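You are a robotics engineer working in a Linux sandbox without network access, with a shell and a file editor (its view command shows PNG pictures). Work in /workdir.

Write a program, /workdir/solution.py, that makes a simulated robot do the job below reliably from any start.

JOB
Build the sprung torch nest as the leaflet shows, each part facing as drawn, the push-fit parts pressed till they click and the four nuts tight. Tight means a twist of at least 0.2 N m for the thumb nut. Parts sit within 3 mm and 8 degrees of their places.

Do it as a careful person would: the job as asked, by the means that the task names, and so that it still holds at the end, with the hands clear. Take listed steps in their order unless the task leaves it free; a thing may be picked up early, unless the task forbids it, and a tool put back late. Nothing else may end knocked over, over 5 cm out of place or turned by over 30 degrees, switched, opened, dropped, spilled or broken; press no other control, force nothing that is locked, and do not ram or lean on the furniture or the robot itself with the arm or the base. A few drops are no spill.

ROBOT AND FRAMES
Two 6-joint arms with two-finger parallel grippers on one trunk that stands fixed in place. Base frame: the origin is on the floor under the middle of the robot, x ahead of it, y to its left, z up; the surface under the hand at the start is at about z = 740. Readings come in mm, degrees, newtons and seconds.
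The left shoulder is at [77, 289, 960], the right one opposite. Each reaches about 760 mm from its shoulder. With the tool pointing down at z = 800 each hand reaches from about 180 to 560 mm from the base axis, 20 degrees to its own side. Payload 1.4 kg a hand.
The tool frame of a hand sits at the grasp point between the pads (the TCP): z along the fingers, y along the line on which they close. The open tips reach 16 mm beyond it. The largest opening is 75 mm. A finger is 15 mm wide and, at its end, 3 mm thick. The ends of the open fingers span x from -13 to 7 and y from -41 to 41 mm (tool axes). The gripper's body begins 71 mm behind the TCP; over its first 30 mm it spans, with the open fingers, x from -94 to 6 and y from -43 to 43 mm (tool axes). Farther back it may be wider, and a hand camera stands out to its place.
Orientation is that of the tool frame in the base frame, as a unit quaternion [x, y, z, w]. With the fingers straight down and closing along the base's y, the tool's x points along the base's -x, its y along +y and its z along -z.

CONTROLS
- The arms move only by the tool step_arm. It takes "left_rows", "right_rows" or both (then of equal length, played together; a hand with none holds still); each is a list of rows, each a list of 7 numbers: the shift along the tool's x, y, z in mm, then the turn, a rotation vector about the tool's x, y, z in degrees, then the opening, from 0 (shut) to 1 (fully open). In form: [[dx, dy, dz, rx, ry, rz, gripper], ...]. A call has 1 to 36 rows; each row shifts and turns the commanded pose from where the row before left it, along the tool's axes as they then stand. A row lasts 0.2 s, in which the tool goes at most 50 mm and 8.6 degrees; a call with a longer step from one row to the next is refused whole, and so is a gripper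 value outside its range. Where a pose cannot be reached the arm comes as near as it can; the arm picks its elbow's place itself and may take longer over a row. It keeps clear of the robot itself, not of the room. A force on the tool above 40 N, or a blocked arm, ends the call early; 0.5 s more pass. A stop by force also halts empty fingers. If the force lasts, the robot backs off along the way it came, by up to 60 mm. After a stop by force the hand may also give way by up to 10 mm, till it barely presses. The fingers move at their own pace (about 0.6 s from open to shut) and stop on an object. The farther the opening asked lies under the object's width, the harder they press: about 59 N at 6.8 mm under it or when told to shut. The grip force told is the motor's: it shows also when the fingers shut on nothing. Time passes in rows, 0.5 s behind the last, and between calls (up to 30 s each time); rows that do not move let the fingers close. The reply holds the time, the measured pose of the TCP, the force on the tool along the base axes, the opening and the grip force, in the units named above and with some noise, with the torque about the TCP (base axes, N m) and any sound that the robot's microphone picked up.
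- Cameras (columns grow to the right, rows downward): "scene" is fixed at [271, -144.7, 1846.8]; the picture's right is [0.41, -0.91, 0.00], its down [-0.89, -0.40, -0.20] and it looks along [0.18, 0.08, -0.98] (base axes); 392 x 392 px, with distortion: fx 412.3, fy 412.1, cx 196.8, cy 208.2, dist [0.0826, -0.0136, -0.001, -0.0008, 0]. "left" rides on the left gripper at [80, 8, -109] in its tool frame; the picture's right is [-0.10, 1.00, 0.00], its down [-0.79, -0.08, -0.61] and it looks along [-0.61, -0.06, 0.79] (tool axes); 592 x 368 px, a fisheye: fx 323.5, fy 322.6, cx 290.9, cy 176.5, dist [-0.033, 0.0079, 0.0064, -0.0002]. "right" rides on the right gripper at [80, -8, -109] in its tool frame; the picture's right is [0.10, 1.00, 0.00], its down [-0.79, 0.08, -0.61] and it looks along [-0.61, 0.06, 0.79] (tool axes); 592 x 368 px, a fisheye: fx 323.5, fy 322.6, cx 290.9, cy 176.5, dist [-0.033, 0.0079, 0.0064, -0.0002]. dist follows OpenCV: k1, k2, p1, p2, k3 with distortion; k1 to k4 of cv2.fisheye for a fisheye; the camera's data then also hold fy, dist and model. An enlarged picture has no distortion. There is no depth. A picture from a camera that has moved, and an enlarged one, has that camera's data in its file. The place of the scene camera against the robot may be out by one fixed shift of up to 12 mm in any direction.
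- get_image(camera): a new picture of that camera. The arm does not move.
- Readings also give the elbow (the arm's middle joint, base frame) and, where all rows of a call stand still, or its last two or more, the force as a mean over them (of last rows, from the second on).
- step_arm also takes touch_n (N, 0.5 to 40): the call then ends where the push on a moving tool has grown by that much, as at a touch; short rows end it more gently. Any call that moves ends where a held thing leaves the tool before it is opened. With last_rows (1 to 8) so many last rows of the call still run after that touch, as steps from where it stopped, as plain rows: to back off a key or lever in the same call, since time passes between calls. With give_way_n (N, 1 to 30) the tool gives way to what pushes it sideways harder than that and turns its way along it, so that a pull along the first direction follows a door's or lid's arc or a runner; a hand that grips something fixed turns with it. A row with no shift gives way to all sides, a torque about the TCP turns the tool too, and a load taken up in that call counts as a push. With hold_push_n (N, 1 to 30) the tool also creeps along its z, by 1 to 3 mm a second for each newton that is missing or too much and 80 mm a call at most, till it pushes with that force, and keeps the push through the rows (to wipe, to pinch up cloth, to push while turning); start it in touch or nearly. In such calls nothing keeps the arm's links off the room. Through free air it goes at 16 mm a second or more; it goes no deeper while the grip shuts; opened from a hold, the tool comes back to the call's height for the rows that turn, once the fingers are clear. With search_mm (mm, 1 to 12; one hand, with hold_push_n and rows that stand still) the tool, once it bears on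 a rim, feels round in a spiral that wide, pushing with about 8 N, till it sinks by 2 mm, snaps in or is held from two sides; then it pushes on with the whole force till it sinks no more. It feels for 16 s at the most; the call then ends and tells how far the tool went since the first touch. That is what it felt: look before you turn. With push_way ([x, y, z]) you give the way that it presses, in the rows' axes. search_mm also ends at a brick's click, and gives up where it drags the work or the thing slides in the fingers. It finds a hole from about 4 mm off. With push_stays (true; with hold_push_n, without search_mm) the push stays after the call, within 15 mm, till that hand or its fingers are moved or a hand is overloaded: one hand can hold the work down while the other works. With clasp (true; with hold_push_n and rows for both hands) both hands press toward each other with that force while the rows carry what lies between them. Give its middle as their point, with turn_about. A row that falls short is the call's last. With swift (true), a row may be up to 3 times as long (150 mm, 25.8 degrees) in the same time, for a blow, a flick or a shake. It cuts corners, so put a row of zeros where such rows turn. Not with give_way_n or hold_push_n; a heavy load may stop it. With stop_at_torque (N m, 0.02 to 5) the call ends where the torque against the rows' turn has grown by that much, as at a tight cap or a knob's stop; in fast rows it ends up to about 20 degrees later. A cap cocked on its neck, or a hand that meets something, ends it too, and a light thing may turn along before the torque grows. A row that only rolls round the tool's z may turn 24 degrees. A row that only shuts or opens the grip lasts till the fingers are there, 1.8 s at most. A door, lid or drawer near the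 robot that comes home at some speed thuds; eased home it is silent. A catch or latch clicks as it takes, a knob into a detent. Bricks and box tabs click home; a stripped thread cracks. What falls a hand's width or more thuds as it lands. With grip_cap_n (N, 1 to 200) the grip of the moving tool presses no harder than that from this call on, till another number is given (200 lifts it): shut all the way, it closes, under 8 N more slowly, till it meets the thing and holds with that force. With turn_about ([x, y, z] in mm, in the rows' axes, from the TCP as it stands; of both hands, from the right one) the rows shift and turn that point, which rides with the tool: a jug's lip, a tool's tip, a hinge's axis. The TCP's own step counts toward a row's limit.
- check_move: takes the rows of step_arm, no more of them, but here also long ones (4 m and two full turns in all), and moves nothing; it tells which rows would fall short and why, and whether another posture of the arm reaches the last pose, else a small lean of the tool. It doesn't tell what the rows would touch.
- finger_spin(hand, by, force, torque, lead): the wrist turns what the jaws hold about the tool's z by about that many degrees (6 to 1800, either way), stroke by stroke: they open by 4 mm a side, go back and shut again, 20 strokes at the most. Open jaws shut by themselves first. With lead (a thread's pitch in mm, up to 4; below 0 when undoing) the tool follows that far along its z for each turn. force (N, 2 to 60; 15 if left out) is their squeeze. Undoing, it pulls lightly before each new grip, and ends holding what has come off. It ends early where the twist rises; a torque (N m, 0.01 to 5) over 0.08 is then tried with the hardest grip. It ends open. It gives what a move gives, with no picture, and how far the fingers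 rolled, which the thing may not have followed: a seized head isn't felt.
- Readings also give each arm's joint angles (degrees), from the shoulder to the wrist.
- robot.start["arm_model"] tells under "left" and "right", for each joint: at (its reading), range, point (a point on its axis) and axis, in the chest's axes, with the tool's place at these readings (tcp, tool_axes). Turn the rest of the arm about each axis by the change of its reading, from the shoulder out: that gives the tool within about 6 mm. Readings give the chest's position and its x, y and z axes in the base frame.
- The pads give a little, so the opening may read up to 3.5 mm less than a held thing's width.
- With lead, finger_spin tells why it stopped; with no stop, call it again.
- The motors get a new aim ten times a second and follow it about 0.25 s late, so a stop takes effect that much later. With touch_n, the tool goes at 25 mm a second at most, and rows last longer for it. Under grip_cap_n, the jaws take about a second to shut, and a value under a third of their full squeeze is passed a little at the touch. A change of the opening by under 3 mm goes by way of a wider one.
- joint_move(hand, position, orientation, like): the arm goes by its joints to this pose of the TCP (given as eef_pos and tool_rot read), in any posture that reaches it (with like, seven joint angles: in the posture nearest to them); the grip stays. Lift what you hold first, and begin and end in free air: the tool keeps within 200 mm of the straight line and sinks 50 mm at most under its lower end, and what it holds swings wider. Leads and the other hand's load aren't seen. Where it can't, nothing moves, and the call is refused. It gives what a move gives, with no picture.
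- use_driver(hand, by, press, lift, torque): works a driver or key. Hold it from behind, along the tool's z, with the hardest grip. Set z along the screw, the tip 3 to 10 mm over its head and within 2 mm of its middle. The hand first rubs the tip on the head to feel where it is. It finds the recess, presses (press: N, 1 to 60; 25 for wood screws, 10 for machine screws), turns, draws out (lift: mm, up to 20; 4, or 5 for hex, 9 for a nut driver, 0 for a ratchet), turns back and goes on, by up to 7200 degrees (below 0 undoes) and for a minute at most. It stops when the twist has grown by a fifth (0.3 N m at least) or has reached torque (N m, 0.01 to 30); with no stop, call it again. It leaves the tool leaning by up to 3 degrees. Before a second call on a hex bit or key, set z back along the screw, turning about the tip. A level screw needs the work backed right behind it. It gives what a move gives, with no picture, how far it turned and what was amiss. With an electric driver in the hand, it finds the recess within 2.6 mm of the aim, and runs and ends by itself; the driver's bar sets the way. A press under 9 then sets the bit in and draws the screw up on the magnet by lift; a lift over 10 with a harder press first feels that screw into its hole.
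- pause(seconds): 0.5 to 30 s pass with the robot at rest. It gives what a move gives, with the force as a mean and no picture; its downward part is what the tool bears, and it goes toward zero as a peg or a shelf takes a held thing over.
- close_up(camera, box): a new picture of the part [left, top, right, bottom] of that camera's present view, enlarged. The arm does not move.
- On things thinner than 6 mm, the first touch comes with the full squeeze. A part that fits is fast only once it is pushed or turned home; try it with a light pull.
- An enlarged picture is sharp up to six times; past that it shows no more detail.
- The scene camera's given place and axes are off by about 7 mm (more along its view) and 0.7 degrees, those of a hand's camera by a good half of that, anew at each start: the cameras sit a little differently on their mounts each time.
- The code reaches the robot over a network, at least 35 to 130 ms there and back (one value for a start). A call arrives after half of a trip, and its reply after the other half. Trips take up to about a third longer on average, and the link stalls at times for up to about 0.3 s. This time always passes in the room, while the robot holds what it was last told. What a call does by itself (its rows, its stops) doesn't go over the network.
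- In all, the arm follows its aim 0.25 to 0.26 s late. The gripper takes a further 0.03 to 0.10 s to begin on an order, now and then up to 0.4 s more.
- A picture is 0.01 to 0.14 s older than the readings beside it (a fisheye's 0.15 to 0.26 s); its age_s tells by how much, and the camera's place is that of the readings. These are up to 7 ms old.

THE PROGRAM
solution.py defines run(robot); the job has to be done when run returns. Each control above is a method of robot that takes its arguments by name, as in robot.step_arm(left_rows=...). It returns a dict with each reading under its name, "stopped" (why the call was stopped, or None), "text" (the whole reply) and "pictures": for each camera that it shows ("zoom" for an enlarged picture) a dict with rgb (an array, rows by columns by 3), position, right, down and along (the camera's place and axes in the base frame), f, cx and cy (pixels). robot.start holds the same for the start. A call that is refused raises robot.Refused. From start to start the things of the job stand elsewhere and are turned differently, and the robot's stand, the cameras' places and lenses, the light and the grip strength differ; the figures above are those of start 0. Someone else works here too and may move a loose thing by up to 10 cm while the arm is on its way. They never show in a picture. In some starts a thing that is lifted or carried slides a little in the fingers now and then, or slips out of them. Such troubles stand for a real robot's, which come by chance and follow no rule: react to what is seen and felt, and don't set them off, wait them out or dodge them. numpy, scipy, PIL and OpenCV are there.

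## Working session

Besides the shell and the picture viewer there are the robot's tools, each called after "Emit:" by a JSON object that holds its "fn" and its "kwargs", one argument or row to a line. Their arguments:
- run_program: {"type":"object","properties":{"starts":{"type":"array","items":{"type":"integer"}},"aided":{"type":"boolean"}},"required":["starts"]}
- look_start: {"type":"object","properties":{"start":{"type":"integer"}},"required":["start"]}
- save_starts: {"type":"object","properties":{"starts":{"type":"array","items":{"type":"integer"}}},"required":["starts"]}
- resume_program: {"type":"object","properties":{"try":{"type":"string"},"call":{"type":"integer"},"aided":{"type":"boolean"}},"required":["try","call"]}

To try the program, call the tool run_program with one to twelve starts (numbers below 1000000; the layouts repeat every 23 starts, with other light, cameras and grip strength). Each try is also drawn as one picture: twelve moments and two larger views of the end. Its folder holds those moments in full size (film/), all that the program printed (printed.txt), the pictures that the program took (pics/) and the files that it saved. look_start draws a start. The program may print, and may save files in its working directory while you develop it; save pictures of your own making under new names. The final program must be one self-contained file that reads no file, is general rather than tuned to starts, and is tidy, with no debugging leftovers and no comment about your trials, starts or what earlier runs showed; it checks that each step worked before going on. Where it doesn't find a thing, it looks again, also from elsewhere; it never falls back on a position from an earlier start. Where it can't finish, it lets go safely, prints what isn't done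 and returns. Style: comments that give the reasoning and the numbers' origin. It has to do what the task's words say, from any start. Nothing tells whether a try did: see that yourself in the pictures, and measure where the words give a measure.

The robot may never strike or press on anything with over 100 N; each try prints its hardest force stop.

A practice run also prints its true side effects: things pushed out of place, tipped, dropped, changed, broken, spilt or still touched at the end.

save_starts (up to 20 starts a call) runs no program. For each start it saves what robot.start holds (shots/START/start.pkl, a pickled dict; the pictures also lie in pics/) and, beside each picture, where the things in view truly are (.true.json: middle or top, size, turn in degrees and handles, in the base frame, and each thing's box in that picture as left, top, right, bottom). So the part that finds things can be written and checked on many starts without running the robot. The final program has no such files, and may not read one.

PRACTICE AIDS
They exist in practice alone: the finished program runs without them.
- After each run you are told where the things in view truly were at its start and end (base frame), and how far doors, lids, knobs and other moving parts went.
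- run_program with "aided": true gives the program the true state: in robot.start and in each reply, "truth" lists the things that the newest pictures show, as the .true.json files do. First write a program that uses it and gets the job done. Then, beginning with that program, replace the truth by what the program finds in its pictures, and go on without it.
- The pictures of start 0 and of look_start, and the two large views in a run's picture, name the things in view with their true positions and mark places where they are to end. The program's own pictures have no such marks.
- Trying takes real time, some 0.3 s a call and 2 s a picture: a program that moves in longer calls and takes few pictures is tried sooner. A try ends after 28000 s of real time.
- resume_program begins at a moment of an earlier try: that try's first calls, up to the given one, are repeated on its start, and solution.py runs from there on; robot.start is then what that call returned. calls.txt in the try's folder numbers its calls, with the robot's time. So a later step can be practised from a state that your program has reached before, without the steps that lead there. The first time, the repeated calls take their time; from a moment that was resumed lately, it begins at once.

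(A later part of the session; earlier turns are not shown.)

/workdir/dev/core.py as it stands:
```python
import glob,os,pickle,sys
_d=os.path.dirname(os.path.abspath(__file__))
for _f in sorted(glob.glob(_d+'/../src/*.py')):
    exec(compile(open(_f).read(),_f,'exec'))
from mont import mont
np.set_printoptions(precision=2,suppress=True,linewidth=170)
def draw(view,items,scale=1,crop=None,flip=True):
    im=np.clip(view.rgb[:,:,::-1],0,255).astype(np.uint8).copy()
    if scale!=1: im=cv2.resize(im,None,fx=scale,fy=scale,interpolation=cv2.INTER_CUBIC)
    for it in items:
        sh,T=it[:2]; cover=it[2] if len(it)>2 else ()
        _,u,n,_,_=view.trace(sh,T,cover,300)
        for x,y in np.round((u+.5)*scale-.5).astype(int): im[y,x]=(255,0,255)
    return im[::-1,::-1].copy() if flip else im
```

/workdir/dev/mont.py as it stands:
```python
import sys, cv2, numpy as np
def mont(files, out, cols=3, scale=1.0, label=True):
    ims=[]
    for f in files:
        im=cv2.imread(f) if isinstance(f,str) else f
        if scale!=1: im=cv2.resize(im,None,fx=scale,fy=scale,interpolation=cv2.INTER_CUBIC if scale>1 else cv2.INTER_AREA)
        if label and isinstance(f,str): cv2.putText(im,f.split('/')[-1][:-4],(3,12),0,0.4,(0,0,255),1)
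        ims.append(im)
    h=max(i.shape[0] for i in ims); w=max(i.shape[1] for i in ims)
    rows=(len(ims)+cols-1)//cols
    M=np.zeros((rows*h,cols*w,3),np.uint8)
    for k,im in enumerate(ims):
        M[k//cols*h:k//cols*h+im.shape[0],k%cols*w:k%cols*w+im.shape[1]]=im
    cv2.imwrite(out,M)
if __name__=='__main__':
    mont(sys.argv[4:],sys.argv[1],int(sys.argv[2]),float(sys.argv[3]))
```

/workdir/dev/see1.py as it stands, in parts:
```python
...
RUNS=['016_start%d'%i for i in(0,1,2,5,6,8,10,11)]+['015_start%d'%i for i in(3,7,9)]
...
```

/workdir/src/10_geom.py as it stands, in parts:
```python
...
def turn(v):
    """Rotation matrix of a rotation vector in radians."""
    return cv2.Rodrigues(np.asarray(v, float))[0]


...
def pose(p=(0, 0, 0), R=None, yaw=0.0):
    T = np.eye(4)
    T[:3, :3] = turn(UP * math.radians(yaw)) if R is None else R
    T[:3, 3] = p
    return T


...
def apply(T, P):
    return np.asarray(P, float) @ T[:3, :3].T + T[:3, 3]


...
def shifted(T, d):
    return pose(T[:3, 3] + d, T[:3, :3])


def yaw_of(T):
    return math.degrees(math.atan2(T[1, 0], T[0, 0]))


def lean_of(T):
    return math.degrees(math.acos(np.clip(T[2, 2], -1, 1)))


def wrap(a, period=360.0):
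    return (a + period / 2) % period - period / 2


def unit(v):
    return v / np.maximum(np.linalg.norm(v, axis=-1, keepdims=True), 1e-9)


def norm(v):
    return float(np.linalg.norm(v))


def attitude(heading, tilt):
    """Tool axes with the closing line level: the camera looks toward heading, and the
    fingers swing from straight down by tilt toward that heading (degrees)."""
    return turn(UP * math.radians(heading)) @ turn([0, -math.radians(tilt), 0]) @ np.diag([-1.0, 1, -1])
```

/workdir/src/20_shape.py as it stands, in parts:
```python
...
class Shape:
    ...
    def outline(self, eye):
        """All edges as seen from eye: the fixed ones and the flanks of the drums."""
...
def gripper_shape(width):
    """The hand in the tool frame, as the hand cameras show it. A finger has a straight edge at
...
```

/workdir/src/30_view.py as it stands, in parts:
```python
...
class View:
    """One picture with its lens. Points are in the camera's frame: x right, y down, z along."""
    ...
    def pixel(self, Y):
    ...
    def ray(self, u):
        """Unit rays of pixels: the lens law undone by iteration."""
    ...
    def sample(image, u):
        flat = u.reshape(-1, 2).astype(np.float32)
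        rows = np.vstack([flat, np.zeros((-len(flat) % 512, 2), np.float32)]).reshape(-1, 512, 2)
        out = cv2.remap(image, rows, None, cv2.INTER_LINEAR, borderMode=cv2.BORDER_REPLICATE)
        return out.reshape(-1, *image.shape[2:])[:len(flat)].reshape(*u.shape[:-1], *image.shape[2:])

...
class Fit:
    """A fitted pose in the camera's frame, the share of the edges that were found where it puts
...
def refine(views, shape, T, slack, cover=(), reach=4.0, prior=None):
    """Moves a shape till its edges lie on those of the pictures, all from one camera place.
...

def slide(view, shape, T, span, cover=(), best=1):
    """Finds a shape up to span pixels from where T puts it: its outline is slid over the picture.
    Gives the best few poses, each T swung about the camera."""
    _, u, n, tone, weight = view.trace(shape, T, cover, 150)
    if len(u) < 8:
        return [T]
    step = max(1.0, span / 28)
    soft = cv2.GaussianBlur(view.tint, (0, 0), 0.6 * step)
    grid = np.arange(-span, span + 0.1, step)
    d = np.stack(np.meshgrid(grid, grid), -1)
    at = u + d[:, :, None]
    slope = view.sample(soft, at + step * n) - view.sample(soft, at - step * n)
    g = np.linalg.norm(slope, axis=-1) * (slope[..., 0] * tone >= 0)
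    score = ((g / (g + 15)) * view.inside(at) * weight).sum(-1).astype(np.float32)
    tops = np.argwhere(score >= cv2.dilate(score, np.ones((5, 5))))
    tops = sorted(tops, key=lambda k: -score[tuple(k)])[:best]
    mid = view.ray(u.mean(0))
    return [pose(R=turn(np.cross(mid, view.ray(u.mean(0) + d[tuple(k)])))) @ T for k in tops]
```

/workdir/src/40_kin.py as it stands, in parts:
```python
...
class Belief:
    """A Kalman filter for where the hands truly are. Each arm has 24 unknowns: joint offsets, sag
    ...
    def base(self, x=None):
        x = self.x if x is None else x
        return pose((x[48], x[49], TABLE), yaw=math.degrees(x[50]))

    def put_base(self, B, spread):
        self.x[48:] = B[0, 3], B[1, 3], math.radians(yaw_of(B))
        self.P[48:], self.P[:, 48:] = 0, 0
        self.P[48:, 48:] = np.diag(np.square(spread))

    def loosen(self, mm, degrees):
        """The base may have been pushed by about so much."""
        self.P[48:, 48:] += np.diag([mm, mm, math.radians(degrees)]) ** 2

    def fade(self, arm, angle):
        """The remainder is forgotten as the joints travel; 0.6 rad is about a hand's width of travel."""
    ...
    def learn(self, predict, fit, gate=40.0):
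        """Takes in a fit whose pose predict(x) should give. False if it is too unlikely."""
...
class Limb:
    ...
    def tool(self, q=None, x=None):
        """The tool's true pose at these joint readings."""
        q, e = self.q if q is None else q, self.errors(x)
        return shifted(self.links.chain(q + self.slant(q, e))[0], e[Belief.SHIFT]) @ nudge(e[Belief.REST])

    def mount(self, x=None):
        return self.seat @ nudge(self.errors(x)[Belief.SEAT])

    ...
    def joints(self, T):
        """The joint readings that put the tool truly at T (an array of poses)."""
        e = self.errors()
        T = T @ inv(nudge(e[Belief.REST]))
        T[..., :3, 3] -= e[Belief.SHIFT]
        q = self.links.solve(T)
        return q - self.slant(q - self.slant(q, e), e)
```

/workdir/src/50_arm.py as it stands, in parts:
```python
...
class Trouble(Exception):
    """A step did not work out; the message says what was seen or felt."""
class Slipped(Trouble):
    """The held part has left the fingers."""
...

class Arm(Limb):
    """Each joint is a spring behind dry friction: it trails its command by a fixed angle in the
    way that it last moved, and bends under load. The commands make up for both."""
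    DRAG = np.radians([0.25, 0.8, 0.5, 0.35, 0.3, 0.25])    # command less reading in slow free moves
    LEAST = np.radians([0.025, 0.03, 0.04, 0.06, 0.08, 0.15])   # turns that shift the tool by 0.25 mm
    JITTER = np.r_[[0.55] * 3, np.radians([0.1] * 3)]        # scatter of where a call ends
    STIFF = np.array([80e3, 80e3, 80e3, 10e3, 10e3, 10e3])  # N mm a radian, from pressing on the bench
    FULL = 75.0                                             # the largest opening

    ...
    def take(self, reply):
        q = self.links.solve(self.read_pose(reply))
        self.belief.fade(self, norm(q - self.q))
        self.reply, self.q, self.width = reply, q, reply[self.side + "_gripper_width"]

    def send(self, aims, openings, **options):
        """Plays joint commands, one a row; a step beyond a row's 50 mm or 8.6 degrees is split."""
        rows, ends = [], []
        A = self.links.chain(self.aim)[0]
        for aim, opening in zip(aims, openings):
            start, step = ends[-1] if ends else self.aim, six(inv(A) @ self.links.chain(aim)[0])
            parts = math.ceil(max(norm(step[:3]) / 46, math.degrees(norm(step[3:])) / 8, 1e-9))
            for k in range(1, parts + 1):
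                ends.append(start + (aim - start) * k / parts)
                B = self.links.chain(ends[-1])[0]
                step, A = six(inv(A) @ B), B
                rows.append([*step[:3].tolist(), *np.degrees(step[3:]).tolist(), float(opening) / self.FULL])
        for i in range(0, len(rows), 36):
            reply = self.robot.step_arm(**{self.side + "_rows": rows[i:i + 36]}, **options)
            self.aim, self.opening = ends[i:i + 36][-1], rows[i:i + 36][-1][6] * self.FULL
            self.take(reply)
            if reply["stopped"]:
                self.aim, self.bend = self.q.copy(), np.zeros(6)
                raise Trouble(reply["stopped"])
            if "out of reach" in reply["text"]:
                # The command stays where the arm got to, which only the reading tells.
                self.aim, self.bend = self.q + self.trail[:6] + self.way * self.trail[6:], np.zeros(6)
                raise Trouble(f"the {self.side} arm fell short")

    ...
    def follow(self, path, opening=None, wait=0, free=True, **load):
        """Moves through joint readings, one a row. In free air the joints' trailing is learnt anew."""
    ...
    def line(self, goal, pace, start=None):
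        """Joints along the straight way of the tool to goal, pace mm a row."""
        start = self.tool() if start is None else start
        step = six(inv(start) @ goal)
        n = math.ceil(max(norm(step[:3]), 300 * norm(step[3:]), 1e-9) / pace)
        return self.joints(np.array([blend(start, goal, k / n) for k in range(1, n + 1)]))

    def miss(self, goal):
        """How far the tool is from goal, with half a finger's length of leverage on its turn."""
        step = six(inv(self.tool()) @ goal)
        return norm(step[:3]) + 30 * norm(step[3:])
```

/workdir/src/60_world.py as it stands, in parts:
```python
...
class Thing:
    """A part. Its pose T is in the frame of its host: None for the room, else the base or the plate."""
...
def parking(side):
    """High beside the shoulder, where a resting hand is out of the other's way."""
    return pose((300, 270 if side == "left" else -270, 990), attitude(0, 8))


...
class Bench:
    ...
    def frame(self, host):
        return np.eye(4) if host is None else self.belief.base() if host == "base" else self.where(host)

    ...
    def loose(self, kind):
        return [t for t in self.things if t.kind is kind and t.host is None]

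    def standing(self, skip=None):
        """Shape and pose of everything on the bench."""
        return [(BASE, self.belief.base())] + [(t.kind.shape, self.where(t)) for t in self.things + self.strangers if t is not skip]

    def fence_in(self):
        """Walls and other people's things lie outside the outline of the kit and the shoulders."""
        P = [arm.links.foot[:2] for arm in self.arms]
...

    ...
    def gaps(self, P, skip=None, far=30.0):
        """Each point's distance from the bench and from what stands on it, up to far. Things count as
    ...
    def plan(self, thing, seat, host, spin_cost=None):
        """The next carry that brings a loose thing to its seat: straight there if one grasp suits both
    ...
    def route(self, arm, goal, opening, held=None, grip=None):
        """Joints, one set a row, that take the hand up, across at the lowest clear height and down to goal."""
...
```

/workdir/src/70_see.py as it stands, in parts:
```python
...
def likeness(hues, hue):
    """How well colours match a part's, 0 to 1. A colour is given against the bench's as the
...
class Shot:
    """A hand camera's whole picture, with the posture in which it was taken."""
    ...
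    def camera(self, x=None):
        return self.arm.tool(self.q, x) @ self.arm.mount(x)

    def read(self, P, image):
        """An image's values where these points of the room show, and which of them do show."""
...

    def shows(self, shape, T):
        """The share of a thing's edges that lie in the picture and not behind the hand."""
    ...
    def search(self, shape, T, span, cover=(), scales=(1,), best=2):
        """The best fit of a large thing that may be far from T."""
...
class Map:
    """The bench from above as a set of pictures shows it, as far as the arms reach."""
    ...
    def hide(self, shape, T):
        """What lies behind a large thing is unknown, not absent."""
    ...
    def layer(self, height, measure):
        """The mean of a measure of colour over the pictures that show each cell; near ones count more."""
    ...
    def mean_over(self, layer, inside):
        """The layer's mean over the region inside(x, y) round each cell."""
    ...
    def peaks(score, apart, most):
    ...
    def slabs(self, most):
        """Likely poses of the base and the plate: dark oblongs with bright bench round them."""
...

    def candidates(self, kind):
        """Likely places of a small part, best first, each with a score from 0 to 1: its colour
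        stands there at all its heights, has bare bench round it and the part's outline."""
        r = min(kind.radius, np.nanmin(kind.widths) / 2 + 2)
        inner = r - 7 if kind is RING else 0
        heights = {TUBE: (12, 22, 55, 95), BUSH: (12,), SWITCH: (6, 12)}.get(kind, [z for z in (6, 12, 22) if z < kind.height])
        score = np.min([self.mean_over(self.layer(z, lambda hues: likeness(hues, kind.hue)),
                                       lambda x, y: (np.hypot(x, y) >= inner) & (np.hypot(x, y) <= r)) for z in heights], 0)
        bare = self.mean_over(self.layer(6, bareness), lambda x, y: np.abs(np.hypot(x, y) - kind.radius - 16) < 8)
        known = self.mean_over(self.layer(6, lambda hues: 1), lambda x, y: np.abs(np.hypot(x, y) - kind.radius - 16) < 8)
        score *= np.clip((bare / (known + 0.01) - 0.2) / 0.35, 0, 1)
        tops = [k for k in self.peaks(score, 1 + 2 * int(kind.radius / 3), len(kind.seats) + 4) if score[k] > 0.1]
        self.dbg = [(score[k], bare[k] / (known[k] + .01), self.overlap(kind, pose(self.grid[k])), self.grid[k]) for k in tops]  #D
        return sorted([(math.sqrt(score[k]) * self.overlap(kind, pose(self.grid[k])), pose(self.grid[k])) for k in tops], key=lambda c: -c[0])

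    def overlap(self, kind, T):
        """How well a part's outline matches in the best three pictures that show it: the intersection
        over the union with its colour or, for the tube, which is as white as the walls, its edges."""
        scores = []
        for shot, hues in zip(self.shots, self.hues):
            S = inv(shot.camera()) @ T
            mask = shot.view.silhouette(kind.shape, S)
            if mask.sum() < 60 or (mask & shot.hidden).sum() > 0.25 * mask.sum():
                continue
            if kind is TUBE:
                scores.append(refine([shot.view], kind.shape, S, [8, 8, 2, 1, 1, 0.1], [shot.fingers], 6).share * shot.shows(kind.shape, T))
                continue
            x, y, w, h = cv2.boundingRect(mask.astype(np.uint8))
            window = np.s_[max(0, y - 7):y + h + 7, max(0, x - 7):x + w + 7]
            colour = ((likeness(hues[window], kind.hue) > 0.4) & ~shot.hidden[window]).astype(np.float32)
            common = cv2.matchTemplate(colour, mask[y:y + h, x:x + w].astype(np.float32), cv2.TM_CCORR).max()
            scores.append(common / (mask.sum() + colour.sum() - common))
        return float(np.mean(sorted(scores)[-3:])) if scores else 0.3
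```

```bash
cd /workdir; python3 - <<'E'
p='src/70_see.py'; s=open(p).read()
a=s.index('    def candidates(self'); b=s.index('    def overlap(')
s=s[:a]+'''    def candidates(self, kind):
        """Likely places of a small part, best first: its colour stands there at all its heights,
        has bare bench round it and has the part's outline."""
        r = min(kind.radius, np.nanmin(kind.widths) / 2 + 2)
        inner = r - 7 if kind is RING else 0
        heights = {TUBE: (12, 22, 55, 95), BUSH: (12,), SWITCH: (6, 12)}.get(kind, [z for z in (6, 12, 22) if z < kind.height])
        layers = [self.layer(z, lambda hues: likeness(hues, kind.hue)) for z in heights]
        score = np.min([self.mean_over(m, lambda x, y: (np.hypot(x, y) >= inner) & (np.hypot(x, y) <= r)) for m in layers], 0)
        alike, bare, known = (self.mean_over(m, lambda x, y: np.abs(np.hypot(x, y) - kind.radius - 16) < 8)
                              for m in (layers[0], self.layer(6, bareness), self.layer(6, lambda hues: 1)))
        score = (score - alike * (1.5 if kind is BUSH else 0.5)) * np.clip((bare / (known + 0.01) - 0.2) / 0.35, 0, 1)
        # Caps and washers of another kit have the springs' colours, but match their outline by 0.64 at most.
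        least = {RED: 0.68, BLUE: 0.68, RING: 0.6, TUBE: 0.44}.get(kind, 0.3)
        found = [(self.overlap(kind, pose(self.grid[k])), k) for k in self.peaks(score, 1 + 2 * int(kind.radius / 3), len(kind.seats) + 4)
                 if score[k] > (0.35 if kind is BUSH else 0.18)]
        log(kind.name, [(round(float(m), 2), round(float(score[k]), 2), self.grid[k][:2]) for m, k in found])  #D
        return [pose(self.grid[k]) for match, k in sorted(found, key=lambda c: -c[0] ** 2 * score[c[1]]) if match > least]

'''+s[b:]
s+='''

class Eyes:
    # Viewpoints for the left hand (place, heading, tilt), mirrored for the right. They stay 190 mm over
    # the bench and no farther out than the shoulders, as nothing is known yet of walls or tall things.
    TOUR = [((300, 240, 950), 0, 3), ((480, 240, 965), 0, 15), ((430, 170, 930), -45, 25), ((490, 60, 965), -15, 22), ((330, 50, 950), -15, 8)]
    DETOUR = [((285, 100, 930), -15, -12), ((400, 130, 930), 45, 8), ((530, 150, 930), 25, 15), ((530, 240, 930), -15, 8),
              ((430, 270, 940), -30, -5), ((330, 250, 930), -70, 0)]

    def __init__(self, robot, arms, bench, go):
        self.robot, self.arms, self.bench, self.belief, self.go = robot, arms, bench, bench.belief, go
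        self.lens = {arm: View(robot.start["pictures"][arm.side]) for arm in arms}

    def shot(self, arm):
        return Shot(arm, self.robot.get_image(camera=arm.side)["pictures"][arm.side])

    def zoom(self, arm, P, margin):
        """An enlarged picture of these points of the room; 100 pixels give the most detail there is."""
        lens = self.lens[arm]
        u = lens.pixel(apply(inv(arm.camera()), P))
        side = int(np.clip(np.ptp(u, axis=0).max() + 2 * margin, 100, lens.size[1]))
        left, top = np.clip((u.min(0) + u.max(0) - side) / 2, 0, lens.size - side).astype(int).tolist()
        return View(self.robot.close_up(camera=arm.side, box=[left, top, left + side, top + side])["pictures"]["zoom"])

    def cover(self, arm, skip=None, held=None, grip=None):
        """What may stand in front of a thing, in the camera's frame."""
        C = inv(arm.camera())
        others = [(shape, C @ T) for shape, T in self.bench.standing(held) if shape is not skip[0] or norm(T - skip[1]) > 1e-6]
        others = [(shape, T) for shape, T in others if norm(T[:3, 3]) < norm((C @ skip[1])[:3, 3]) + 130]
        return others + [(gripper_shape(arm.width), inv(arm.mount()))] + ([(held.kind.shape, inv(arm.mount()) @ grip)] if held else [])

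    def tour(self, views):
        shots = []
        for arm, side in zip(self.arms, (1, -1)):
            for (x, y, z), heading, tilt in views:
                self.go(arm, pose((x, side * y, z), attitude(side * heading, tilt)), arm.FULL)
                shots.append(self.shot(arm))
        return shots

    def survey(self):
        """Calibrates both arms and finds the kit."""
        for arm in self.arms:
            view, fingers, T = self.lens[arm], gripper_shape(arm.width), inv(arm.mount())
            fits = [refine([view], fingers, S, [5, 5, 5, 0.3, 0.3, 0.3], (), 8, T) for S in slide(view, fingers, T, 35, (), 4)]
            self.belief.learn(lambda x: inv(arm.mount(x)), max(fits, key=lambda f: f.share))
        shots = self.tour(self.TOUR)
        if not self.calibrate(shots):
            shots += self.tour(self.DETOUR)
            if not self.calibrate(shots):
                raise Trouble("the nest base is not to be seen")
        self.find_front(shots)
        if not self.take_stock(shots):
            self.take_stock(shots + self.tour(self.DETOUR))

    def learn_base(self, shot, fit, gate=40.0):
        return self.belief.learn(lambda x: inv(shot.camera(x)) @ self.belief.base(x), fit, gate)

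    def calibrate(self, shots):
        """The base is a known shape on a level bench: each picture of it tells how that arm errs."""
        starts = []
        for arm in self.arms:
            own = [s for s in shots if s.arm is arm]
            tries = [(s, s.search(BASE, T, 40, scales=(0.93, 1, 1.07), best=1)) for T in Map(own).slabs(2)
                     for s in sorted(own, key=lambda s: -s.shows(BASE, T))[:2]]
            starts.append(max(tries, key=lambda t: t[1].share * t[0].shows(BASE, t[0].camera() @ t[1].T)))
        log('first fits', [f.share for _, f in starts])  #D
        if min(fit.share for _, fit in starts) < 0.6:           # the plate matches the base's edges by 0.45
            return False
        self.belief.put_base(starts[0][0].camera() @ starts[0][1].T, Belief.LOOSE)
        for first, fit in starts:
            if abs(wrap(yaw_of(first.camera() @ fit.T) - yaw_of(self.belief.base()))) > 90:
                fit = first.search(BASE, first.camera() @ fit.T @ pose(yaw=180), 4, best=1)
            self.learn_base(first, fit)
            for shot in sorted((s for s in shots if s.arm is first.arm and s is not first), key=lambda s: -s.shows(BASE, self.belief.base())):
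                self.belief.fade(shot.arm, math.inf)
                if shot.shows(BASE, self.belief.base()) > 0.6:
                    fit = shot.search(BASE, self.belief.base(), 25)
                    if fit.share > 0.55:
                        self.learn_base(shot, fit)
                    log('  base', shot.arm.side, round(fit.share, 2), round(self.belief.surprise))  #D
            self.belief.fade(first.arm, math.inf)
        return True

    def find_front(self, shots):
        """The front is the long side with the white label in its middle."""
        scores = []
        for B in (self.belief.base(), self.belief.base() @ pose(yaw=180)):
            ratios = []
            for shot in shots:
                eye = apply(inv(B), shot.camera()[:3, 3]) - [0, -52, 8]
                values, shown = shot.read(apply(B, [(x, -52, z) for x in np.linspace(-80, 80, 41) for z in (5, 8, 11)]), shot.view.tint[..., 0].copy())
                if -eye[1] > 0.25 * norm(eye) and shown.mean() > 0.9:
                    values = values.reshape(41, 3).max(1)
                    ratios.append(np.median(values[15:26]) / np.median(np.r_[values[:8], values[-8:]]))
            scores.append(max(ratios) if ratios else 1.4)       # a side not seen may well be the one
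        log('front', scores)  #D
        if scores[1] > scores[0]:
            self.belief.x[50] += math.pi

    def find_plate(self, chart):
        fits = []
        for T in chart.slabs(3):
            if norm(T[:3, 3] - self.belief.base()[:3, 3]) > 80:
                for shot in sorted(chart.shots, key=lambda s: -s.shows(PLATE.shape, T) / norm(s.camera()[:3, 3] - T[:3, 3]) ** 0.5)[:2]:
                    fits += [(shot, shot.search(PLATE.shape, T @ pose(yaw=a), 12, best=1)) for a in (0, 180)]
        shot, fit = max(fits, key=lambda f: f[1].share, default=(None, Fit(None)))
        if fit.share < 0.45:
            return []
        W = shot.camera() @ fit.T
        return [pose((*W[:2, 3], TABLE), yaw=yaw_of(W) + (0 if big_boss_side(shot.view, fit.T) > 0 else 180))]

    def take_stock(self, shots):
        """Enters the parts that these pictures show and that aren't known yet. True if none is missing."""
        chart, things = Map(shots), self.bench.things
        for shape, T in self.bench.standing():
            if shape in (BASE, PLATE.shape, TUBE.shape):
                chart.hide(shape, T)
        for kind in (PLATE, TUBE, RING, SENSOR, SWITCH, BUFFER, RED, BLUE, NUT, BUSH):      # large ones hide small ones
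            missing = len(kind.seats) - sum(t.kind is kind for t in things)
            for T in [] if not missing else self.find_plate(chart) if kind is PLATE else chart.candidates(kind):
                if missing and self.bench.gaps(T[None, :3, 3] + UP * 12)[0] > 8:
                    things.append(Thing(kind, T))
                    things[-1].looked_at = kind is PLATE
                    missing -= 1
                    if kind.radius > 19:
                        chart.hide(kind.shape, T)
        self.bench.fence_in()
        log('stock', [(t.kind.name, t.T[:2, 3]) for t in things])  #D
        return len(things) == sum(len(kind.seats) for kind in LEAFLET)

    def locate(self, arm, thing):
        """Measures a loose thing that the hand hovers over. False if it isn't where it should be."""
        kind, C = thing.kind, arm.camera()
        prior, cover = inv(C) @ thing.T, self.cover(arm, (kind.shape, thing.T))
        rough = 1 if not thing.looked_at else 0.5
        if kind is PLATE:
            view = self.shot(arm).view
        else:
            view = self.zoom(arm, apply(thing.T, np.vstack(kind.shape.skins)), 36 * rough)
        span = 32 * rough * view.focal[0] / View.BARE
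        starts = []
        for yaw in range(0, 360, 15) if kind in (SWITCH, SENSOR) and not thing.looked_at else (0,):
            for scale in (0.94, 1, 1.06) if not thing.looked_at else (1,):
                T = prior @ pose(yaw=yaw)
                T[:3, 3] *= scale
                starts += [(S, T) for S in slide(view, kind.shape, T, span, cover[-1:], 1)]
        slack = [15, 15, 3, 1, 1, 10 if kind in (SWITCH, SENSOR, PLATE) else 0.1]
        fits = [refine([view], kind.shape, S, slack, cover, 4, pose(prior[:3, 3], T[:3, :3])) for S, T in sorted(starts, key=lambda s: -s[0].score)[:8]]
        fit = max(fits, key=lambda f: f.share)
        W = C @ fit.T
        log('locate', kind.name, np.array([f.share for f in fits]), W[:3, 3] - thing.T[:3, 3], 'z', round(W[2, 3] - TABLE, 1), 'yaw', round(yaw_of(W)), 'lean', round(lean_of(W), 1))  #D
        show('locate', view, [(kind.shape, fit.T, cover)], dict(kind=kind.name, C=C, prior=prior, T=fit.T, width=arm.width, mount=arm.mount()))  #D
        if fit.share < 0.4:
            return False
        thing.T = pose(W[:3, 3], yaw=yaw_of(W) if kind in (SWITCH, SENSOR, PLATE) else yaw_of(thing.T))
        thing.looked_at = True
        return True

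    def in_hand(self, arm, thing, grip, views=None):
        """Where the held thing sits in the tool's frame; it may have slid or swung between the pads."""
        kind, M = thing.kind, inv(arm.mount())
        views = views or [self.shot(arm).view if kind is PLATE else self.zoom(arm, apply(arm.tool() @ grip, np.vstack(kind.shape.skins)), 12)]
        cover = [(gripper_shape(arm.width), M)]
        slack = [3, 3, 3, 3, 3, 2 if kind in (SWITCH, SENSOR, PLATE) else 0.1]
        starts = [M @ grip] + slide(views[0], kind.shape, M @ grip, 10 * views[0].focal[0] / View.BARE, cover, 1)
        fit = max((refine(views, kind.shape, S, slack, cover, 3, M @ grip) for S in starts), key=lambda f: f.share)
        log('in hand', kind.name, round(fit.share, 2), mmdeg(inv(grip) @ inv(M) @ fit.T))  #D
        show('hand', views[0], [(kind.shape, fit.T, cover)], dict(kind=kind.name, C=arm.camera(), prior=M @ grip, T=fit.T, width=arm.width, mount=arm.mount()))  #D
        return inv(M) @ fit.T if fit.share > 0.35 else None

    def sight(self, arm, host, spot, held=None, grip=None):
        """Measures the base, or the plate on it, from where the hand is, with a close look at spot.
        Gives the held thing's pose in the tool's frame."""
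        shot, W = self.shot(arm), self.bench.frame(host)
        shape = BASE if host == "base" else host.kind.shape
        P = apply(W, spot)
        if held and held.kind is not PLATE:
            skin = np.vstack(held.kind.shape.skins)
            P = np.vstack([P, apply(arm.tool() @ grip, skin[skin[:, 2] < 40])])
        views = [self.zoom(arm, P, 12), shot.view]
        if held:
            grip = self.in_hand(arm, held, grip, views if held.kind.radius > 19 else views[:1])
            if grip is None:
                raise Slipped(f"the {held.kind.name} is not between the fingers")
        cover, prior = self.cover(arm, (shape, W), held, grip), inv(arm.camera()) @ W
        starts = [prior] + slide(shot.view, shape, prior, 14, cover, 1)
        fit = max((refine(views[1:], shape, S, [6, 6, 4, 1.5, 1.5, 1.5], cover, 5, prior) for S in starts), key=lambda f: f.share)
        fit = refine(views, shape, fit.T, [6, 6, 4, 1.5, 1.5, 1.5], cover, 1.5, prior)
        log('sight', round(fit.share, 2), mmdeg(inv(prior) @ fit.T))  #D
        show('sight', views[1], [(shape, fit.T, cover)], dict(T=fit.T)); show('sightz', views[0], [(shape, fit.T, cover)])  #D
        if fit.share < 0.4:
            raise Trouble("the nest is not where it was")
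        if host == "base":
            self.belief.loosen(1, 0.2)
            self.learn_base(shot, fit, math.inf)
            log('  surprise', round(self.belief.surprise), mmdeg(inv(inv(arm.camera()) @ self.belief.base()) @ fit.T))  #D
        else:
            host.T = inv(self.belief.base()) @ arm.camera() @ fit.T
        return grip


def big_boss_side(view, T):
    """Positive if the plate's wider boss is at +x of its pose T: only it is bright 19.5 mm from its middle."""
    a = np.linspace(0, 2 * math.pi, 24, endpoint=False)
    ring = np.c_[19.5 * np.cos(a), 19.5 * np.sin(a), np.full(24, 16.5)]
    right, left = (View.sample(view.tint, view.pixel(apply(T, ring + [x, 0, 0])))[:, 0] for x in (52, -52))
    return np.percentile(right, 30) - np.percentile(left, 30)
'''
s=s.replace('''                starts += [(S, T) for S in slide(view, kind.shape, T, span, cover[-1:], 1)]''','''                starts += [(S, score, T) for S, score in slide(view, kind.shape, T, span, cover[-1:], 1, True)]''').replace('''for S, T in sorted(starts, key=lambda s: -s[0].score)[:8]]''','''for S, _, T in sorted(starts, key=lambda s: -s[1])[:8]]''')
open(p,'w').write(s)
p='src/30_view.py'; s=open(p).read()
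s=s.replace("def slide(view, shape, T, span, cover=(), best=1):","def slide(view, shape, T, span, cover=(), best=1, scored=False):").replace("        return [T]\n","        return [(T, 0.0) if scored else T]\n")
s=s.replace('''    return [pose(R=turn(np.cross(mid, view.ray(u.mean(0) + d[tuple(k)])))) @ T for k in tops]''','''    poses = [pose(R=turn(np.cross(mid, view.ray(u.mean(0) + d[tuple(k)])))) @ T for k in tops]
    return [(S, score[tuple(k)] / weight.sum()) for S, k in zip(poses, tops)] if scored else poses''')
open(p,'w').write(s)
E
cat > src/80_work.py <<'E'
# ---------------------------------------------------------------- picking and fitting

class Job:
    def __init__(self, robot):
        self.robot, self.belief = robot, Belief()
        self.arms = [Arm(robot, side, self.belief) for side in ("left", "right")]
        self.bench = Bench(self.arms, self.belief)
        self.eyes = Eyes(robot, self.arms, self.bench, self.go)
        self.held = self.grip = None
        self.plate = None

    def go(self, arm, goal, opening=None, wait=1):
        """Takes one hand to goal over the things on the bench, once the other is out of the way."""
        for other in self.arms:
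            if other is not arm and norm(other.tool()[:3, 3] - parking(other.side)[:3, 3]) > 40:
                other.follow(self.bench.route(other, parking(other.side), other.opening))
        opening = arm.opening if opening is None else opening
        path = self.bench.route(arm, goal, arm.width if self.held else max(opening, arm.width), self.held, self.grip)
        arm.follow(path, opening, wait)

    def run_up(self, arm, T, length=5.0):
        """From where to come at T so that all the large joints slide, and thus stop where told."""
        return np.r_[-length * unit(T[:2, 3] - arm.links.foot[:2]), 0.6 * length]

    def pick(self, thing, seat, host):
        """Looks at a thing from the grasp that the plan gives, till plan and picture agree, and lifts it."""
        kind, bench = thing.kind, self.bench
        for _ in range(4):
            leg = bench.plan(thing, seat, host)
            arm, opening = leg.arm, leg.width + 2 * bench.PLAY_OPEN
            log('leg', kind.name, arm.side, 'last' if leg.last else leg.end[:2, 3], describe(arm, thing.T @ leg.grasp), describe(arm, (bench.frame(host) if leg.last else np.eye(4)) @ leg.end @ leg.grasp))  #D
            goal = thing.T @ leg.grasp
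            back = goal[:3, 0] * [1, 1, 0]
            hover = shifted(goal, UP * (bench.HOVER + (0 if thing.looked_at else 8)) + 8 * unit(back))
            if arm.miss(hover) > 16:
                self.go(arm, hover, min(arm.FULL, opening + 14))
            before, known = thing.T, thing.looked_at
            if not self.eyes.locate(arm, thing):
                raise Trouble(f"the {kind.name} is not where it was seen")
            if norm(thing.T[:3, 3] - before[:3, 3]) < 10 and (known or not kind.faced):
                break
        goal = thing.T @ leg.grasp
        arm.follow(arm.line(shifted(goal, UP * 12 + 7 * unit(back)), 8), opening)
        arm.follow(arm.line(goal, 3))
        log('  at grasp', mmdeg(inv(goal) @ arm.tool()), (arm.tool() - goal)[:3, 3])  #D
        if arm.miss(goal) > 2.2:
            arm.follow(arm.line(shifted(goal, UP * 4 + 5 * unit(back)), 4))
            arm.follow(arm.line(goal, 1.5))
            log('  at grasp', mmdeg(inv(goal) @ arm.tool()), (arm.tool() - goal)[:3, 3])  #D
        arm.set_opening(0)
        log('  width', arm.width, leg.width)  #D
        if abs(arm.width + 1.5 - leg.width) > 3.5:
            raise Trouble(f"the fingers did not close on the {kind.name}")
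        self.held, self.grip = thing, inv(arm.tool()) @ thing.T
        self.grip[:3, 3] -= [0, apply(self.grip, UP * (kind.low + 5))[1], 0]        # the pads have centred it
        return leg

    def release(self, arm, host, T):
        thing, self.held = self.held, None
        thing.host, thing.T = host, T
        arm.ease()
        arm.set_opening(min(arm.FULL, arm.width + 1.5 + 2 * self.bench.PLAY_RELEASE))

    def put_down(self, leg):
        arm, thing = leg.arm, self.held
        self.go(arm, shifted(leg.end @ inv(self.grip), UP * 14))
        self.grip = self.eyes.in_hand(arm, thing, self.grip)
        if self.grip is None:
            raise Slipped(f"the {thing.kind.name} is not between the fingers")
        goal = leg.end @ inv(self.grip)
        arm.follow(arm.line(shifted(goal, -UP * 4), 3), free=False, force=-3 * UP)
        T = arm.tool() @ self.grip
        log('  put down', mmdeg(inv(leg.end) @ T))  #D
        self.release(arm, None, pose(T[:3, 3], yaw=yaw_of(T)))

    def fit(self, leg, seat, host):
        arm, thing, kind = leg.arm, self.held, self.held.kind

        def tool_at(height):
            return self.bench.frame(host) @ shifted(leg.end, UP * height) @ inv(self.grip)

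        def offset():
            return inv(leg.end) @ inv(self.bench.frame(host)) @ arm.tool() @ self.grip

        spot = apply(seat, [(0, 0, kind.depth), (0, 0, max(0, kind.depth - 20))])
        ready = kind.depth + 4
        self.go(arm, shifted(tool_at(ready + 8), self.run_up(arm, tool_at(0))))
        self.grip = self.eyes.sight(arm, host, spot, thing, self.grip)
        for attempt in range(4):
            for k in range(4):
                if k or attempt:
                    arm.follow(arm.line(shifted(tool_at(ready), self.run_up(arm, tool_at(0))), 6))
                arm.follow(arm.line(tool_at(ready), 2))
                log('  ready', mmdeg(offset()) - [0, 0, ready, 0, 0, 0])  #D
                if norm(offset()[:2, 3]) < 0.8:
                    break
            self.grip = self.eyes.sight(arm, host, spot, thing, self.grip)
            log('  seen ready', mmdeg(offset()) - [0, 0, ready, 0, 0, 0])  #D
            enter = max(kind.depth - 9, -2)
            arm.follow(arm.line(tool_at(enter), 2.5), free=False, force=-3 * UP)
            log('  entered', mmdeg(offset()), 'of', enter, arm.reply[arm.side + '_wrist_force'])  #D
            if offset()[2, 3] < kind.depth - 3:
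                break
        else:
            raise Trouble(f"the {kind.name} does not go on")
        if enter > 0:
            arm.follow(arm.line(tool_at(-1), 6), free=False, force=-3 * UP)
            log('  down', mmdeg(offset()), arm.reply[arm.side + '_wrist_force'])  #D
        if kind.clicks:
            for force in (8, 14, 20, 26, 32):
                arm.sounds.clear()
                arm.follow(arm.line(shifted(arm.tool(), -UP * 1), 0.34), free=False, force=-force * UP, wait=1)
                log('  pressed', force, mmdeg(offset()), arm.reply[arm.side + '_wrist_force'], arm.sounds)  #D
                if arm.sounds:
                    break
        self.release(arm, host, seat.copy())
        arm.follow(arm.line(shifted(arm.tool(), UP * (kind.depth + 10)), 12))
        self.eyes.sight(arm, host, spot)

    def install(self, kind, seat):
        host = self.plate if kind.on_plate else "base"
        target = (self.bench.frame(host) @ seat)[:3, 3]
        thing = min(self.bench.loose(kind), key=lambda t: norm(t.T[:3, 3] - target))
        for _ in range(4):
            leg = self.pick(thing, seat, host)
            if leg.last:
                self.fit(leg, seat, host)
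                if kind is PLATE:
                    self.plate = thing
                return
            self.put_down(leg)
E
python3 - <<'E'
p='/workdir/src/50_arm.py'; s=open(p).read()
s=s.replace('''            self.take(reply)
''','''            self.take(reply)
            self.sounds += heard(reply)
''')
s=s.replace('''class Arm(Limb):''','''def heard(reply):
    return [w for w in ("click", "thud", "crack", "sound", "heard") if w in reply["text"]]


class Arm(Limb):''')
s+='''
    def set_opening(self, opening):
        self.send([self.aim], [opening])

    def ease(self):
        """Takes the load off the joints where they stand, so that the hand won't jump when it lets go."""
        self.bend, self.way = np.zeros(6), np.zeros(6)
        self.send([self.q + self.trail[:6]], [self.opening])
'''
open(p,'w').write(s)
E
cat > dev/harness.py <<'E'
from core import *
import core,time,io,traceback
class Spy:
    def __init__(s,robot,n=0): s.r=robot; s.start=robot.start; s.n=n; s.last=robot.start; s.f=open('texts.txt','w',buffering=1)
    def __getattr__(s,k):
        def call(**a):
            s.n+=1; r=getattr(s.r,k)(**a); s.last=r; core.STATE['t']=r.get('time',core.STATE['t']); core.STATE['n']=s.n
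            s.f.write('#%d %s %s\n%s\n'%(s.n,k,{x:(len(v) if x.endswith('rows') else v) for x,v in a.items()},r['text'])); return r
        return call
GLOB={id(k):('k',i) for i,k in enumerate(LEAFLET)}; GLOB.update({id(k.shape):('s',i) for i,k in enumerate(LEAFLET)})
def save(job,name):
    class P(pickle.Pickler):
        def persistent_id(s,o): return ('r',0) if isinstance(o,Spy) else GLOB.get(id(o))
    with open('ck_%04d_%s.pkl'%(job.robot.n,name.replace(' ','_')),'wb') as f: P(f).dump(job)
def load(path,robot):
    class U(pickle.Unpickler):
        def persistent_load(s,p): return robot if p[0]=='r' else LEAFLET[p[1]] if p[0]=='k' else LEAFLET[p[1]].shape
    return U(open(path,'rb')).load()
def begin(robot,resume=None):
    sys.stdout=open('out.txt','w',buffering=1); core.STATE['show']=True
    if resume:
        f=glob.glob('/workdir/runs/%s/ck_%04d_*.pkl'%resume)[0]; return load(f,Spy(robot,resume[1]))
    return Job(Spy(robot))
E
cat >> dev/core.py <<'E'
import time as _time
STATE=dict(t=0,n=0,k=0,show=False,t0=_time.time())
def log(*a): print('[%d %.0fs r%.0f c%.0f]'%(STATE['n'],STATE['t'],_time.time()-STATE['t0'],_time.process_time()),*a)
def mmdeg(T): x=six(T); return np.r_[x[:3],np.degrees(x[3:])].round(1)
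def describe(arm,T):
    z=T[:3,2]; y=T[:3,1]; h=math.degrees(math.atan2(-y[0],y[1])); t=math.degrees(math.atan2(z[0]*math.cos(math.radians(h))+z[1]*math.sin(math.radians(h)),-z[2]))
    return '(%.0f,%.0f) h%.0f t%.0f q%s'%(T[0,3],T[1,3],h,t,np.degrees(arm.joints(T[None])[0]).round().astype(int))
def show(name,view,items,data=None):
    if not STATE['show']: return
    os.makedirs('dbg',exist_ok=True); base='dbg/%04d_%s'%(STATE['n'],name)
    cv2.imwrite(base+'.jpg',draw(view,items),[1,85])
    if data is not None: pickle.dump(data,open(base+'.pkl','wb'))
E
cat > solution.py <<'E'
import sys; sys.path.insert(0,'/workdir/dev')
from harness import *
def run(robot):
    job=begin(robot)
    try:
        job.eyes.survey(); save(job,'survey')
        for kind in LEAFLET[:4]:
            for seat in kind.seats:
                job.install(kind,seat); save(job,kind.name)
    except Exception: traceback.print_exc(file=sys.stdout)
E
cat > dev/t2.py <<'E'
from core import *
import time
from see1 import RUNS
class R:
    def __init__(s,d): s.start=d['start']
for run in RUNS[:int(sys.argv[1])]:
    d=pickle.load(open(f'../runs/{run}/data.pkl','rb')); job=Job(R(d)); arms={a.side:a for a in job.arms}
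    def tour(v):
        out=[]
        for h,q,w,p,_ in d['pics']: a=arms[h]; a.q=q; a.width=w; out.append(Shot(a,p))
        return out
    job.eyes.tour=tour; job.eyes.survey(); b=job.bench
    for kind in LEAFLET:
        for seat in kind.seats:
            host=job.plate if kind.on_plate else 'base'; target=(b.frame(host)@seat)[:3,3]
            if not b.loose(kind): print('MISSING',kind.name); continue
            th=min(b.loose(kind),key=lambda t:norm(t.T[:3,3]-target)); th.looked_at=True
            for k in range(3):
                t0=time.time()
                try: leg=b.plan(th,seat,host)
                except Trouble as e: print(e); break
                a=leg.arm; print(kind.name,a.side,leg.last,describe(a,th.T@leg.grasp),describe(a,(b.frame(host) if leg.last else np.eye(4))@leg.end@leg.grasp),'%.1fs'%(time.time()-t0))
                if leg.last: break
                th.T=leg.end
            th.host,th.T=host,seat
            if kind is PLATE: job.plate=th
E
cd dev; python3 t2.py 2
```

```text
[0 0s r7 c8] first fits [0.7835803078516527, 0.8699925963591927]
[0 0s r7 c9]   base left 0.79 12
[0 0s r8 c9]   base left 0.75 18
[0 0s r8 c9]   base left 0.8 1
[0 0s r8 c10]   base left 0.57 81
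[0 0s r8 c10]   base right 0.89 14
[0 0s r9 c10]   base right 0.87 6
[0 0s r9 c10] front [np.float32(1.0788919), np.float32(1.9292066)]
[0 0s r13 c15] tube [(0.41, 0.66, array([ 428., -276.])), (0.17, 0.44, array([ 756., -388.])), (0.06, 0.4, array([ 216., -412.])), (0.34, 0.4, array([732., -40.])), (0.3, 0.4, array([732.,  16.]))]
[0 0s r13 c15] ring [(0.86, 0.69, array([ 564., -348.]))]
[0 0s r14 c15] sensor [(0.69, 0.81, array([ 280., -164.]))]
[0 0s r14 c15] limit switch [(0.49, 0.63, array([ 352., -168.]))]
[0 0s r14 c16] stop buffer [(0.72, 0.64, array([348.,  52.])), (0.75, 0.64, array([556.,   8.]))]
[0 0s r14 c16] red spring [(0.96, 0.85, array([492.,  40.])), (0.93, 0.81, array([436., 256.]))]
[0 0s r14 c16] blue spring [(0.8, 0.67, array([420., 176.])), (0.83, 0.62, array([424.,  32.])), (0.6, 0.48, array([484., 396.]))]
[0 0s r14 c16] thumb nut [(0.68, 0.56, array([ 624., -244.])), (0.65, 0.52, array([ 680., -296.])), (0.44, 0.21, array([ 492., -292.]))]
[0 0s r14 c16] guide bush [(0.86, 0.82, array([512., 160.])), (0.86, 0.81, array([352., -44.])), (0.83, 0.76, array([ 316., -300.])), (0.55, 0.6, array([ 760., -384.])), (0.46, 0.48, array([732., 140.])), (0.46, 0.45, array([ 428., -272.]))]
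[0 0s r14 c16] stock [('plate', array([648.55, 128.47])), ('ring', array([ 564., -348.])), ('sensor', array([ 280., -164.])), ('limit switch', array([ 352., -168.])), ('stop buffer', array([556.,   8.])), ('stop buffer', array([348.,  52.])), ('red spring', array([492.,  40.])), ('red spring', array([436., 256.])), ('blue spring', array([424.,  32.])), ('blue spring', array([420., 176.])), ('thumb nut', array([ 624., -244.])), ('thumb nut', array([ 680., -296.])), ('thumb nut', array([ 492., -292.])), ('guide bush', array([512., 160.])), ('guide bush', array([352., -44.])), ('guide bush', array([ 316., -300.])), ('guide bush', array([ 760., -384.]))]
[0 0s r20 c22] tube [(0.44, 0.68, array([ 428., -276.])), (0.08, 0.53, array([ 216., -412.])), (0.21, 0.47, array([ 756., -384.])), (0.37, 0.4, array([732., -40.])), (0.32, 0.4, array([732.,  16.]))]
[0 0s r20 c22] thumb nut [(0.68, 0.54, array([ 624., -244.])), (0.65, 0.5, array([ 680., -296.])), (0.28, 0.27, array([ 296., -148.])), (0.46, 0.2, array([ 492., -288.]))]
[0 0s r20 c22] stock [('plate', array([648.55, 128.47])), ('ring', array([ 564., -348.])), ('sensor', array([ 280., -164.])), ('limit switch', array([ 352., -168.])), ('stop buffer', array([556.,   8.])), ('stop buffer', array([348.,  52.])), ('red spring', array([492.,  40.])), ('red spring', array([436., 256.])), ('blue spring', array([424.,  32.])), ('blue spring', array([420., 176.])), ('thumb nut', array([ 624., -244.])), ('thumb nut', array([ 680., -296.])), ('thumb nut', array([ 492., -292.])), ('guide bush', array([512., 160.])), ('guide bush', array([352., -44.])), ('guide bush', array([ 316., -300.])), ('guide bush', array([ 760., -384.]))]
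limit switch right True (348,-168) h-0 t25 q[ 29  19 124  12  13  24] (561,-116) h-16 t25 q[23 57 53 48 16 34] 0.0s
stop buffer right True (552,6) h30 t30 q[33 63 47 38  2  0] (510,-105) h24 t30 q[24 42 83 22  1 -2] 0.1s
stop buffer right True (345,48) h50 t30 q[52 38 95 14  2  0] (610,-133) h14 t30 q[18 60 49 39  3  1] 0.1s
red spring right True (489,38) h40 t25 q[39 59 52 41  1 -3] (469,-128) h24 t25 q[24 36 91 25  1 -3] 0.2s
red spring left True (435,249) h80 t40 q[ -19   44   84   61  -40 -101] (485,-57) h-36 t40 q[-40  52  69  21  -3  -3] 0.1s
blue spring right True (420,28) h40 t35 q[44 42 90 11  3  1] (632,-175) h14 t35 q[13 58 54 30  0 -3] 0.1s
blue spring left False (420,176) h-20 t10 q[-19  40  87  45   0   1] (425,150) h-20 t10 q[-22  43  82  47  -1  -2] 1.2s
blue spring right True (421,145) h50 t40 q[52 55 67 15  2  0] (650,-110) h14 t40 q[19 63 46 28  4  2] 0.1s
plate left False (642,129) h-7 t40 q[-18  66  45  31  -7  -8] (301,107) h-100 t40 q[-25  25 120  24  38  71] 0.5s
plate right True (299,95) h80 t30 q[ 58  41  89  19 -10 -22] (563,-122) h74 t30 q[ 16  55  49  56 -24 -56] 0.0s
guide bush right True (352,-44) h40 t10 q[42 39 88 40  1  0] (472,-127) h24 t10 q[24 45 65 57  1 -3] 0.2s
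guide bush right True (751,-382) h-10 t50 q[-6 84 14 29  4  0] (629,-176) h14 t50 q[13 47 77  3  0 -3] 0.1s
guide bush right True (507,154) h50 t45 q[46 67 46 20 -2 -5] (649,-110) h14 t45 q[19 57 55 21  4  1] 0.2s
guide bush right True (316,-300) h-0 t10 q[  1  17 125  25   1  -1] (491,-61) h24 t10 q[30 57 43 67  2  3] 0.2s
thumb nut right True (492,-292) h-0 t10 q[ 2 47 75 45  1 -1] (472,-127) h24 t10 q[24 44 63 61  1 -3] 0.2s
thumb nut right True (618,-245) h10 t35 q[ 6 55 66 22 -2 -6] (632,-175) h14 t35 q[13 54 50 39  0 -3] 0.2s
thumb nut right True (673,-296) h-0 t40 q[ 1 63 51 23  1 -1] (650,-110) h14 t40 q[19 59 42 36  4  2] 0.1s
MISSING thumb nut
sensor right True (280,-168) h90 t25 q[ 27  13 132  20 -21 -63] (563,-121) h74 t25 q[ 18  58  41  64 -20 -56] 0.0s
ring right True (564,-342) h-90 t35 q[ 3 64 43 72 36 91] (609,-130) h-16 t35 q[22 56 48 44 21 30] 0.1s
MISSING tube
[0 0s r30 c31] first fits [0.8524651979057302, 0.849540251814978]
[0 0s r30 c32]   base left 0.85 11
[0 0s r30 c32]   base left 0.84 8
[0 0s r31 c32]   base right 0.84 5
[0 0s r31 c33]   base right 0.84 9
[0 0s r31 c33] front [1.4, np.float32(2.1450636)]
[0 0s r34 c36] tube [(0.56, 0.58, array([ 752., -416.])), (0.11, 0.52, array([328., 420.])), (0.1, 0.48, array([264., 420.])), (0.24, 0.37, array([732., -88.])), (0.3, 0.35, array([728., -16.]))]
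[0 0s r35 c37] ring [(0.86, 0.8, array([ 660., -248.]))]
[0 0s r35 c37] sensor [(0.69, 0.87, array([ 588., -392.]))]
[0 0s r35 c37] limit switch [(0.34, 0.54, array([448., 220.]))]
[0 0s r36 c38] stop buffer [(0.8, 0.7, array([452.,  32.])), (0.8, 0.67, array([444., 124.]))]
[0 0s r36 c38] red spring [(0.95, 0.86, array([548., 172.])), (0.95, 0.85, array([376.,  60.])), (0.54, 0.59, array([452., 404.]))]
[0 0s r36 c38] blue spring [(0.87, 0.7, array([400., -20.])), (0.81, 0.6, array([644., -20.])), (0.6, 0.49, array([480., 344.]))]
[0 0s r36 c38] thumb nut [(0.64, 0.59, array([ 456., -256.])), (0.62, 0.57, array([ 524., -300.])), (0.56, 0.5, array([ 648., -416.])), (0.46, 0.42, array([ 288., -272.]))]
[0 0s r36 c38] guide bush [(0.88, 0.86, array([ 388., -168.])), (0.8, 0.8, array([ 444., -320.])), (0.87, 0.79, array([ 444., -104.])), (0.79, 0.76, array([ 400., -348.])), (0.41, 0.46, array([260., 428.])), (0.34, 0.42, array([328., 428.]))]
[0 0s r36 c38] stock [('plate', array([653.81, 140.16])), ('tube', array([ 752., -416.])), ('ring', array([ 660., -248.])), ('sensor', array([ 588., -392.])), ('limit switch', array([448., 220.])), ('stop buffer', array([452.,  32.])), ('stop buffer', array([444., 124.])), ('red spring', array([548., 172.])), ('red spring', array([376.,  60.])), ('blue spring', array([400., -20.])), ('blue spring', array([644., -20.])), ('thumb nut', array([ 456., -256.])), ('thumb nut', array([ 524., -300.])), ('thumb nut', array([ 648., -416.])), ('thumb nut', array([ 288., -272.])), ('guide bush', array([ 388., -168.])), ('guide bush', array([ 444., -104.])), ('guide bush', array([ 444., -320.])), ('guide bush', array([ 400., -348.]))]
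limit switch left False (448,220) h-0 t10 q[-11  39  88  40  -1 -11] (300,100) h-30 t10 q[-40  26 112  29  -1 -10] 1.1s
limit switch right True (298,97) h60 t25 q[58 44 82 31 -1 -1] (538,-111) h-0 t25 q[22 54 59 46  9 22] 0.0s
stop buffer right True (449,30) h40 t25 q[39 54 64 40  0  0] (539,-61) h30 t25 q[26 58 51 48 -2 -3] 0.2s
stop buffer right True (441,120) h50 t30 q[47 63 47 42 -2 -2] (538,-166) h40 t30 q[ 13  47  73  35 -13 -23] 0.2s
red spring right True (374,57) h50 t25 q[47 46 78 34 -1 -1] (505,-27) h30 t25 q[31 55 57 45  1  2] 0.2s
red spring left True (541,173) h-10 t40 q[-16  41  95   1  -3  -4] (570,-23) h-20 t40 q[-34  59  55  24  -8 -10] 0.2s
blue spring right True (397,-22) h40 t25 q[38 40 90 28 -1  0] (503,-197) h10 t25 q[13 41 83 34  1  4] 0.2s
blue spring left False (640,-12) h-60 t50 q[-23  74  32  26  28  26] (442,79) h-30 t50 q[-31  33 120 -27   1   0] 1.3s
blue spring right True (447,73) h40 t25 q[43 60 52 46  1  4] (571,-198) h10 t25 q[11 55 57 45  1  2] 0.1s
plate left True (645,140) h-1 t50 q[-18  57  69   2 -12 -11] (533,-111) h-0 t50 q[-48  64  41  33 -34 -35] 0.0s
guide bush right True (441,-106) h30 t25 q[26 39 93 26 -2 -3] (505,-27) h30 t25 q[31 52 55 50  1  2] 0.2s
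guide bush right True (386,-169) h20 t18 q[ 21  30 106  29   0   2] (505,-197) h10 t18 q[13 44 69 52  1  4] 0.1s
guide bush right True (440,-320) h-0 t25 q[ -4  32 106  21  -2  -2] (571,-198) h10 t25 q[11 52 55 50  1  2] 0.1s
guide bush right True (395,-346) h-20 t35 q[ -5  22 127  -1   8  13] (571,-28) h30 t35 q[27 58 48 42 -1 -1] 0.1s
thumb nut right True (452,-257) h10 t25 q[  6  34 102  22  -2  -3] (505,-27) h30 t25 q[31 51 52 55  1  2] 0.2s
thumb nut right True (522,-300) h-0 t18 q[ 0 50 71 44  0  1] (505,-197) h10 t18 q[13 42 67 56  1  4] 0.2s
thumb nut right True (642,-409) h-50 t50 q[-4 65 53 25 33 35] (567,-199) h10 t50 q[11 35 93  5  1  2] 0.1s
thumb nut right True (287,-266) h-80 t35 q[ 22  21 125  44  34 105] (571,-28) h30 t35 q[27 56 45 46 -1 -1] 0.1s
no hand can bring the sensor to its place
ring right True (654,-248) h-0 t35 q[ 5 68 40 40  3  5] (536,-164) h10 t35 q[16 39 81 28  4  6] 0.1s
tube right False (742,-414) h-10 t60 q[-10  71  32  19   0   1] (566,-295) h-30 t60 q[ 9 36 98 -5 33 23] 1.8s
tube right True (572,-304) h50 t30 q[ -5  51  51  61 -24 -50] (538,-57) h-20 t30 q[30 56 31 76 23 47] 0.0s
```

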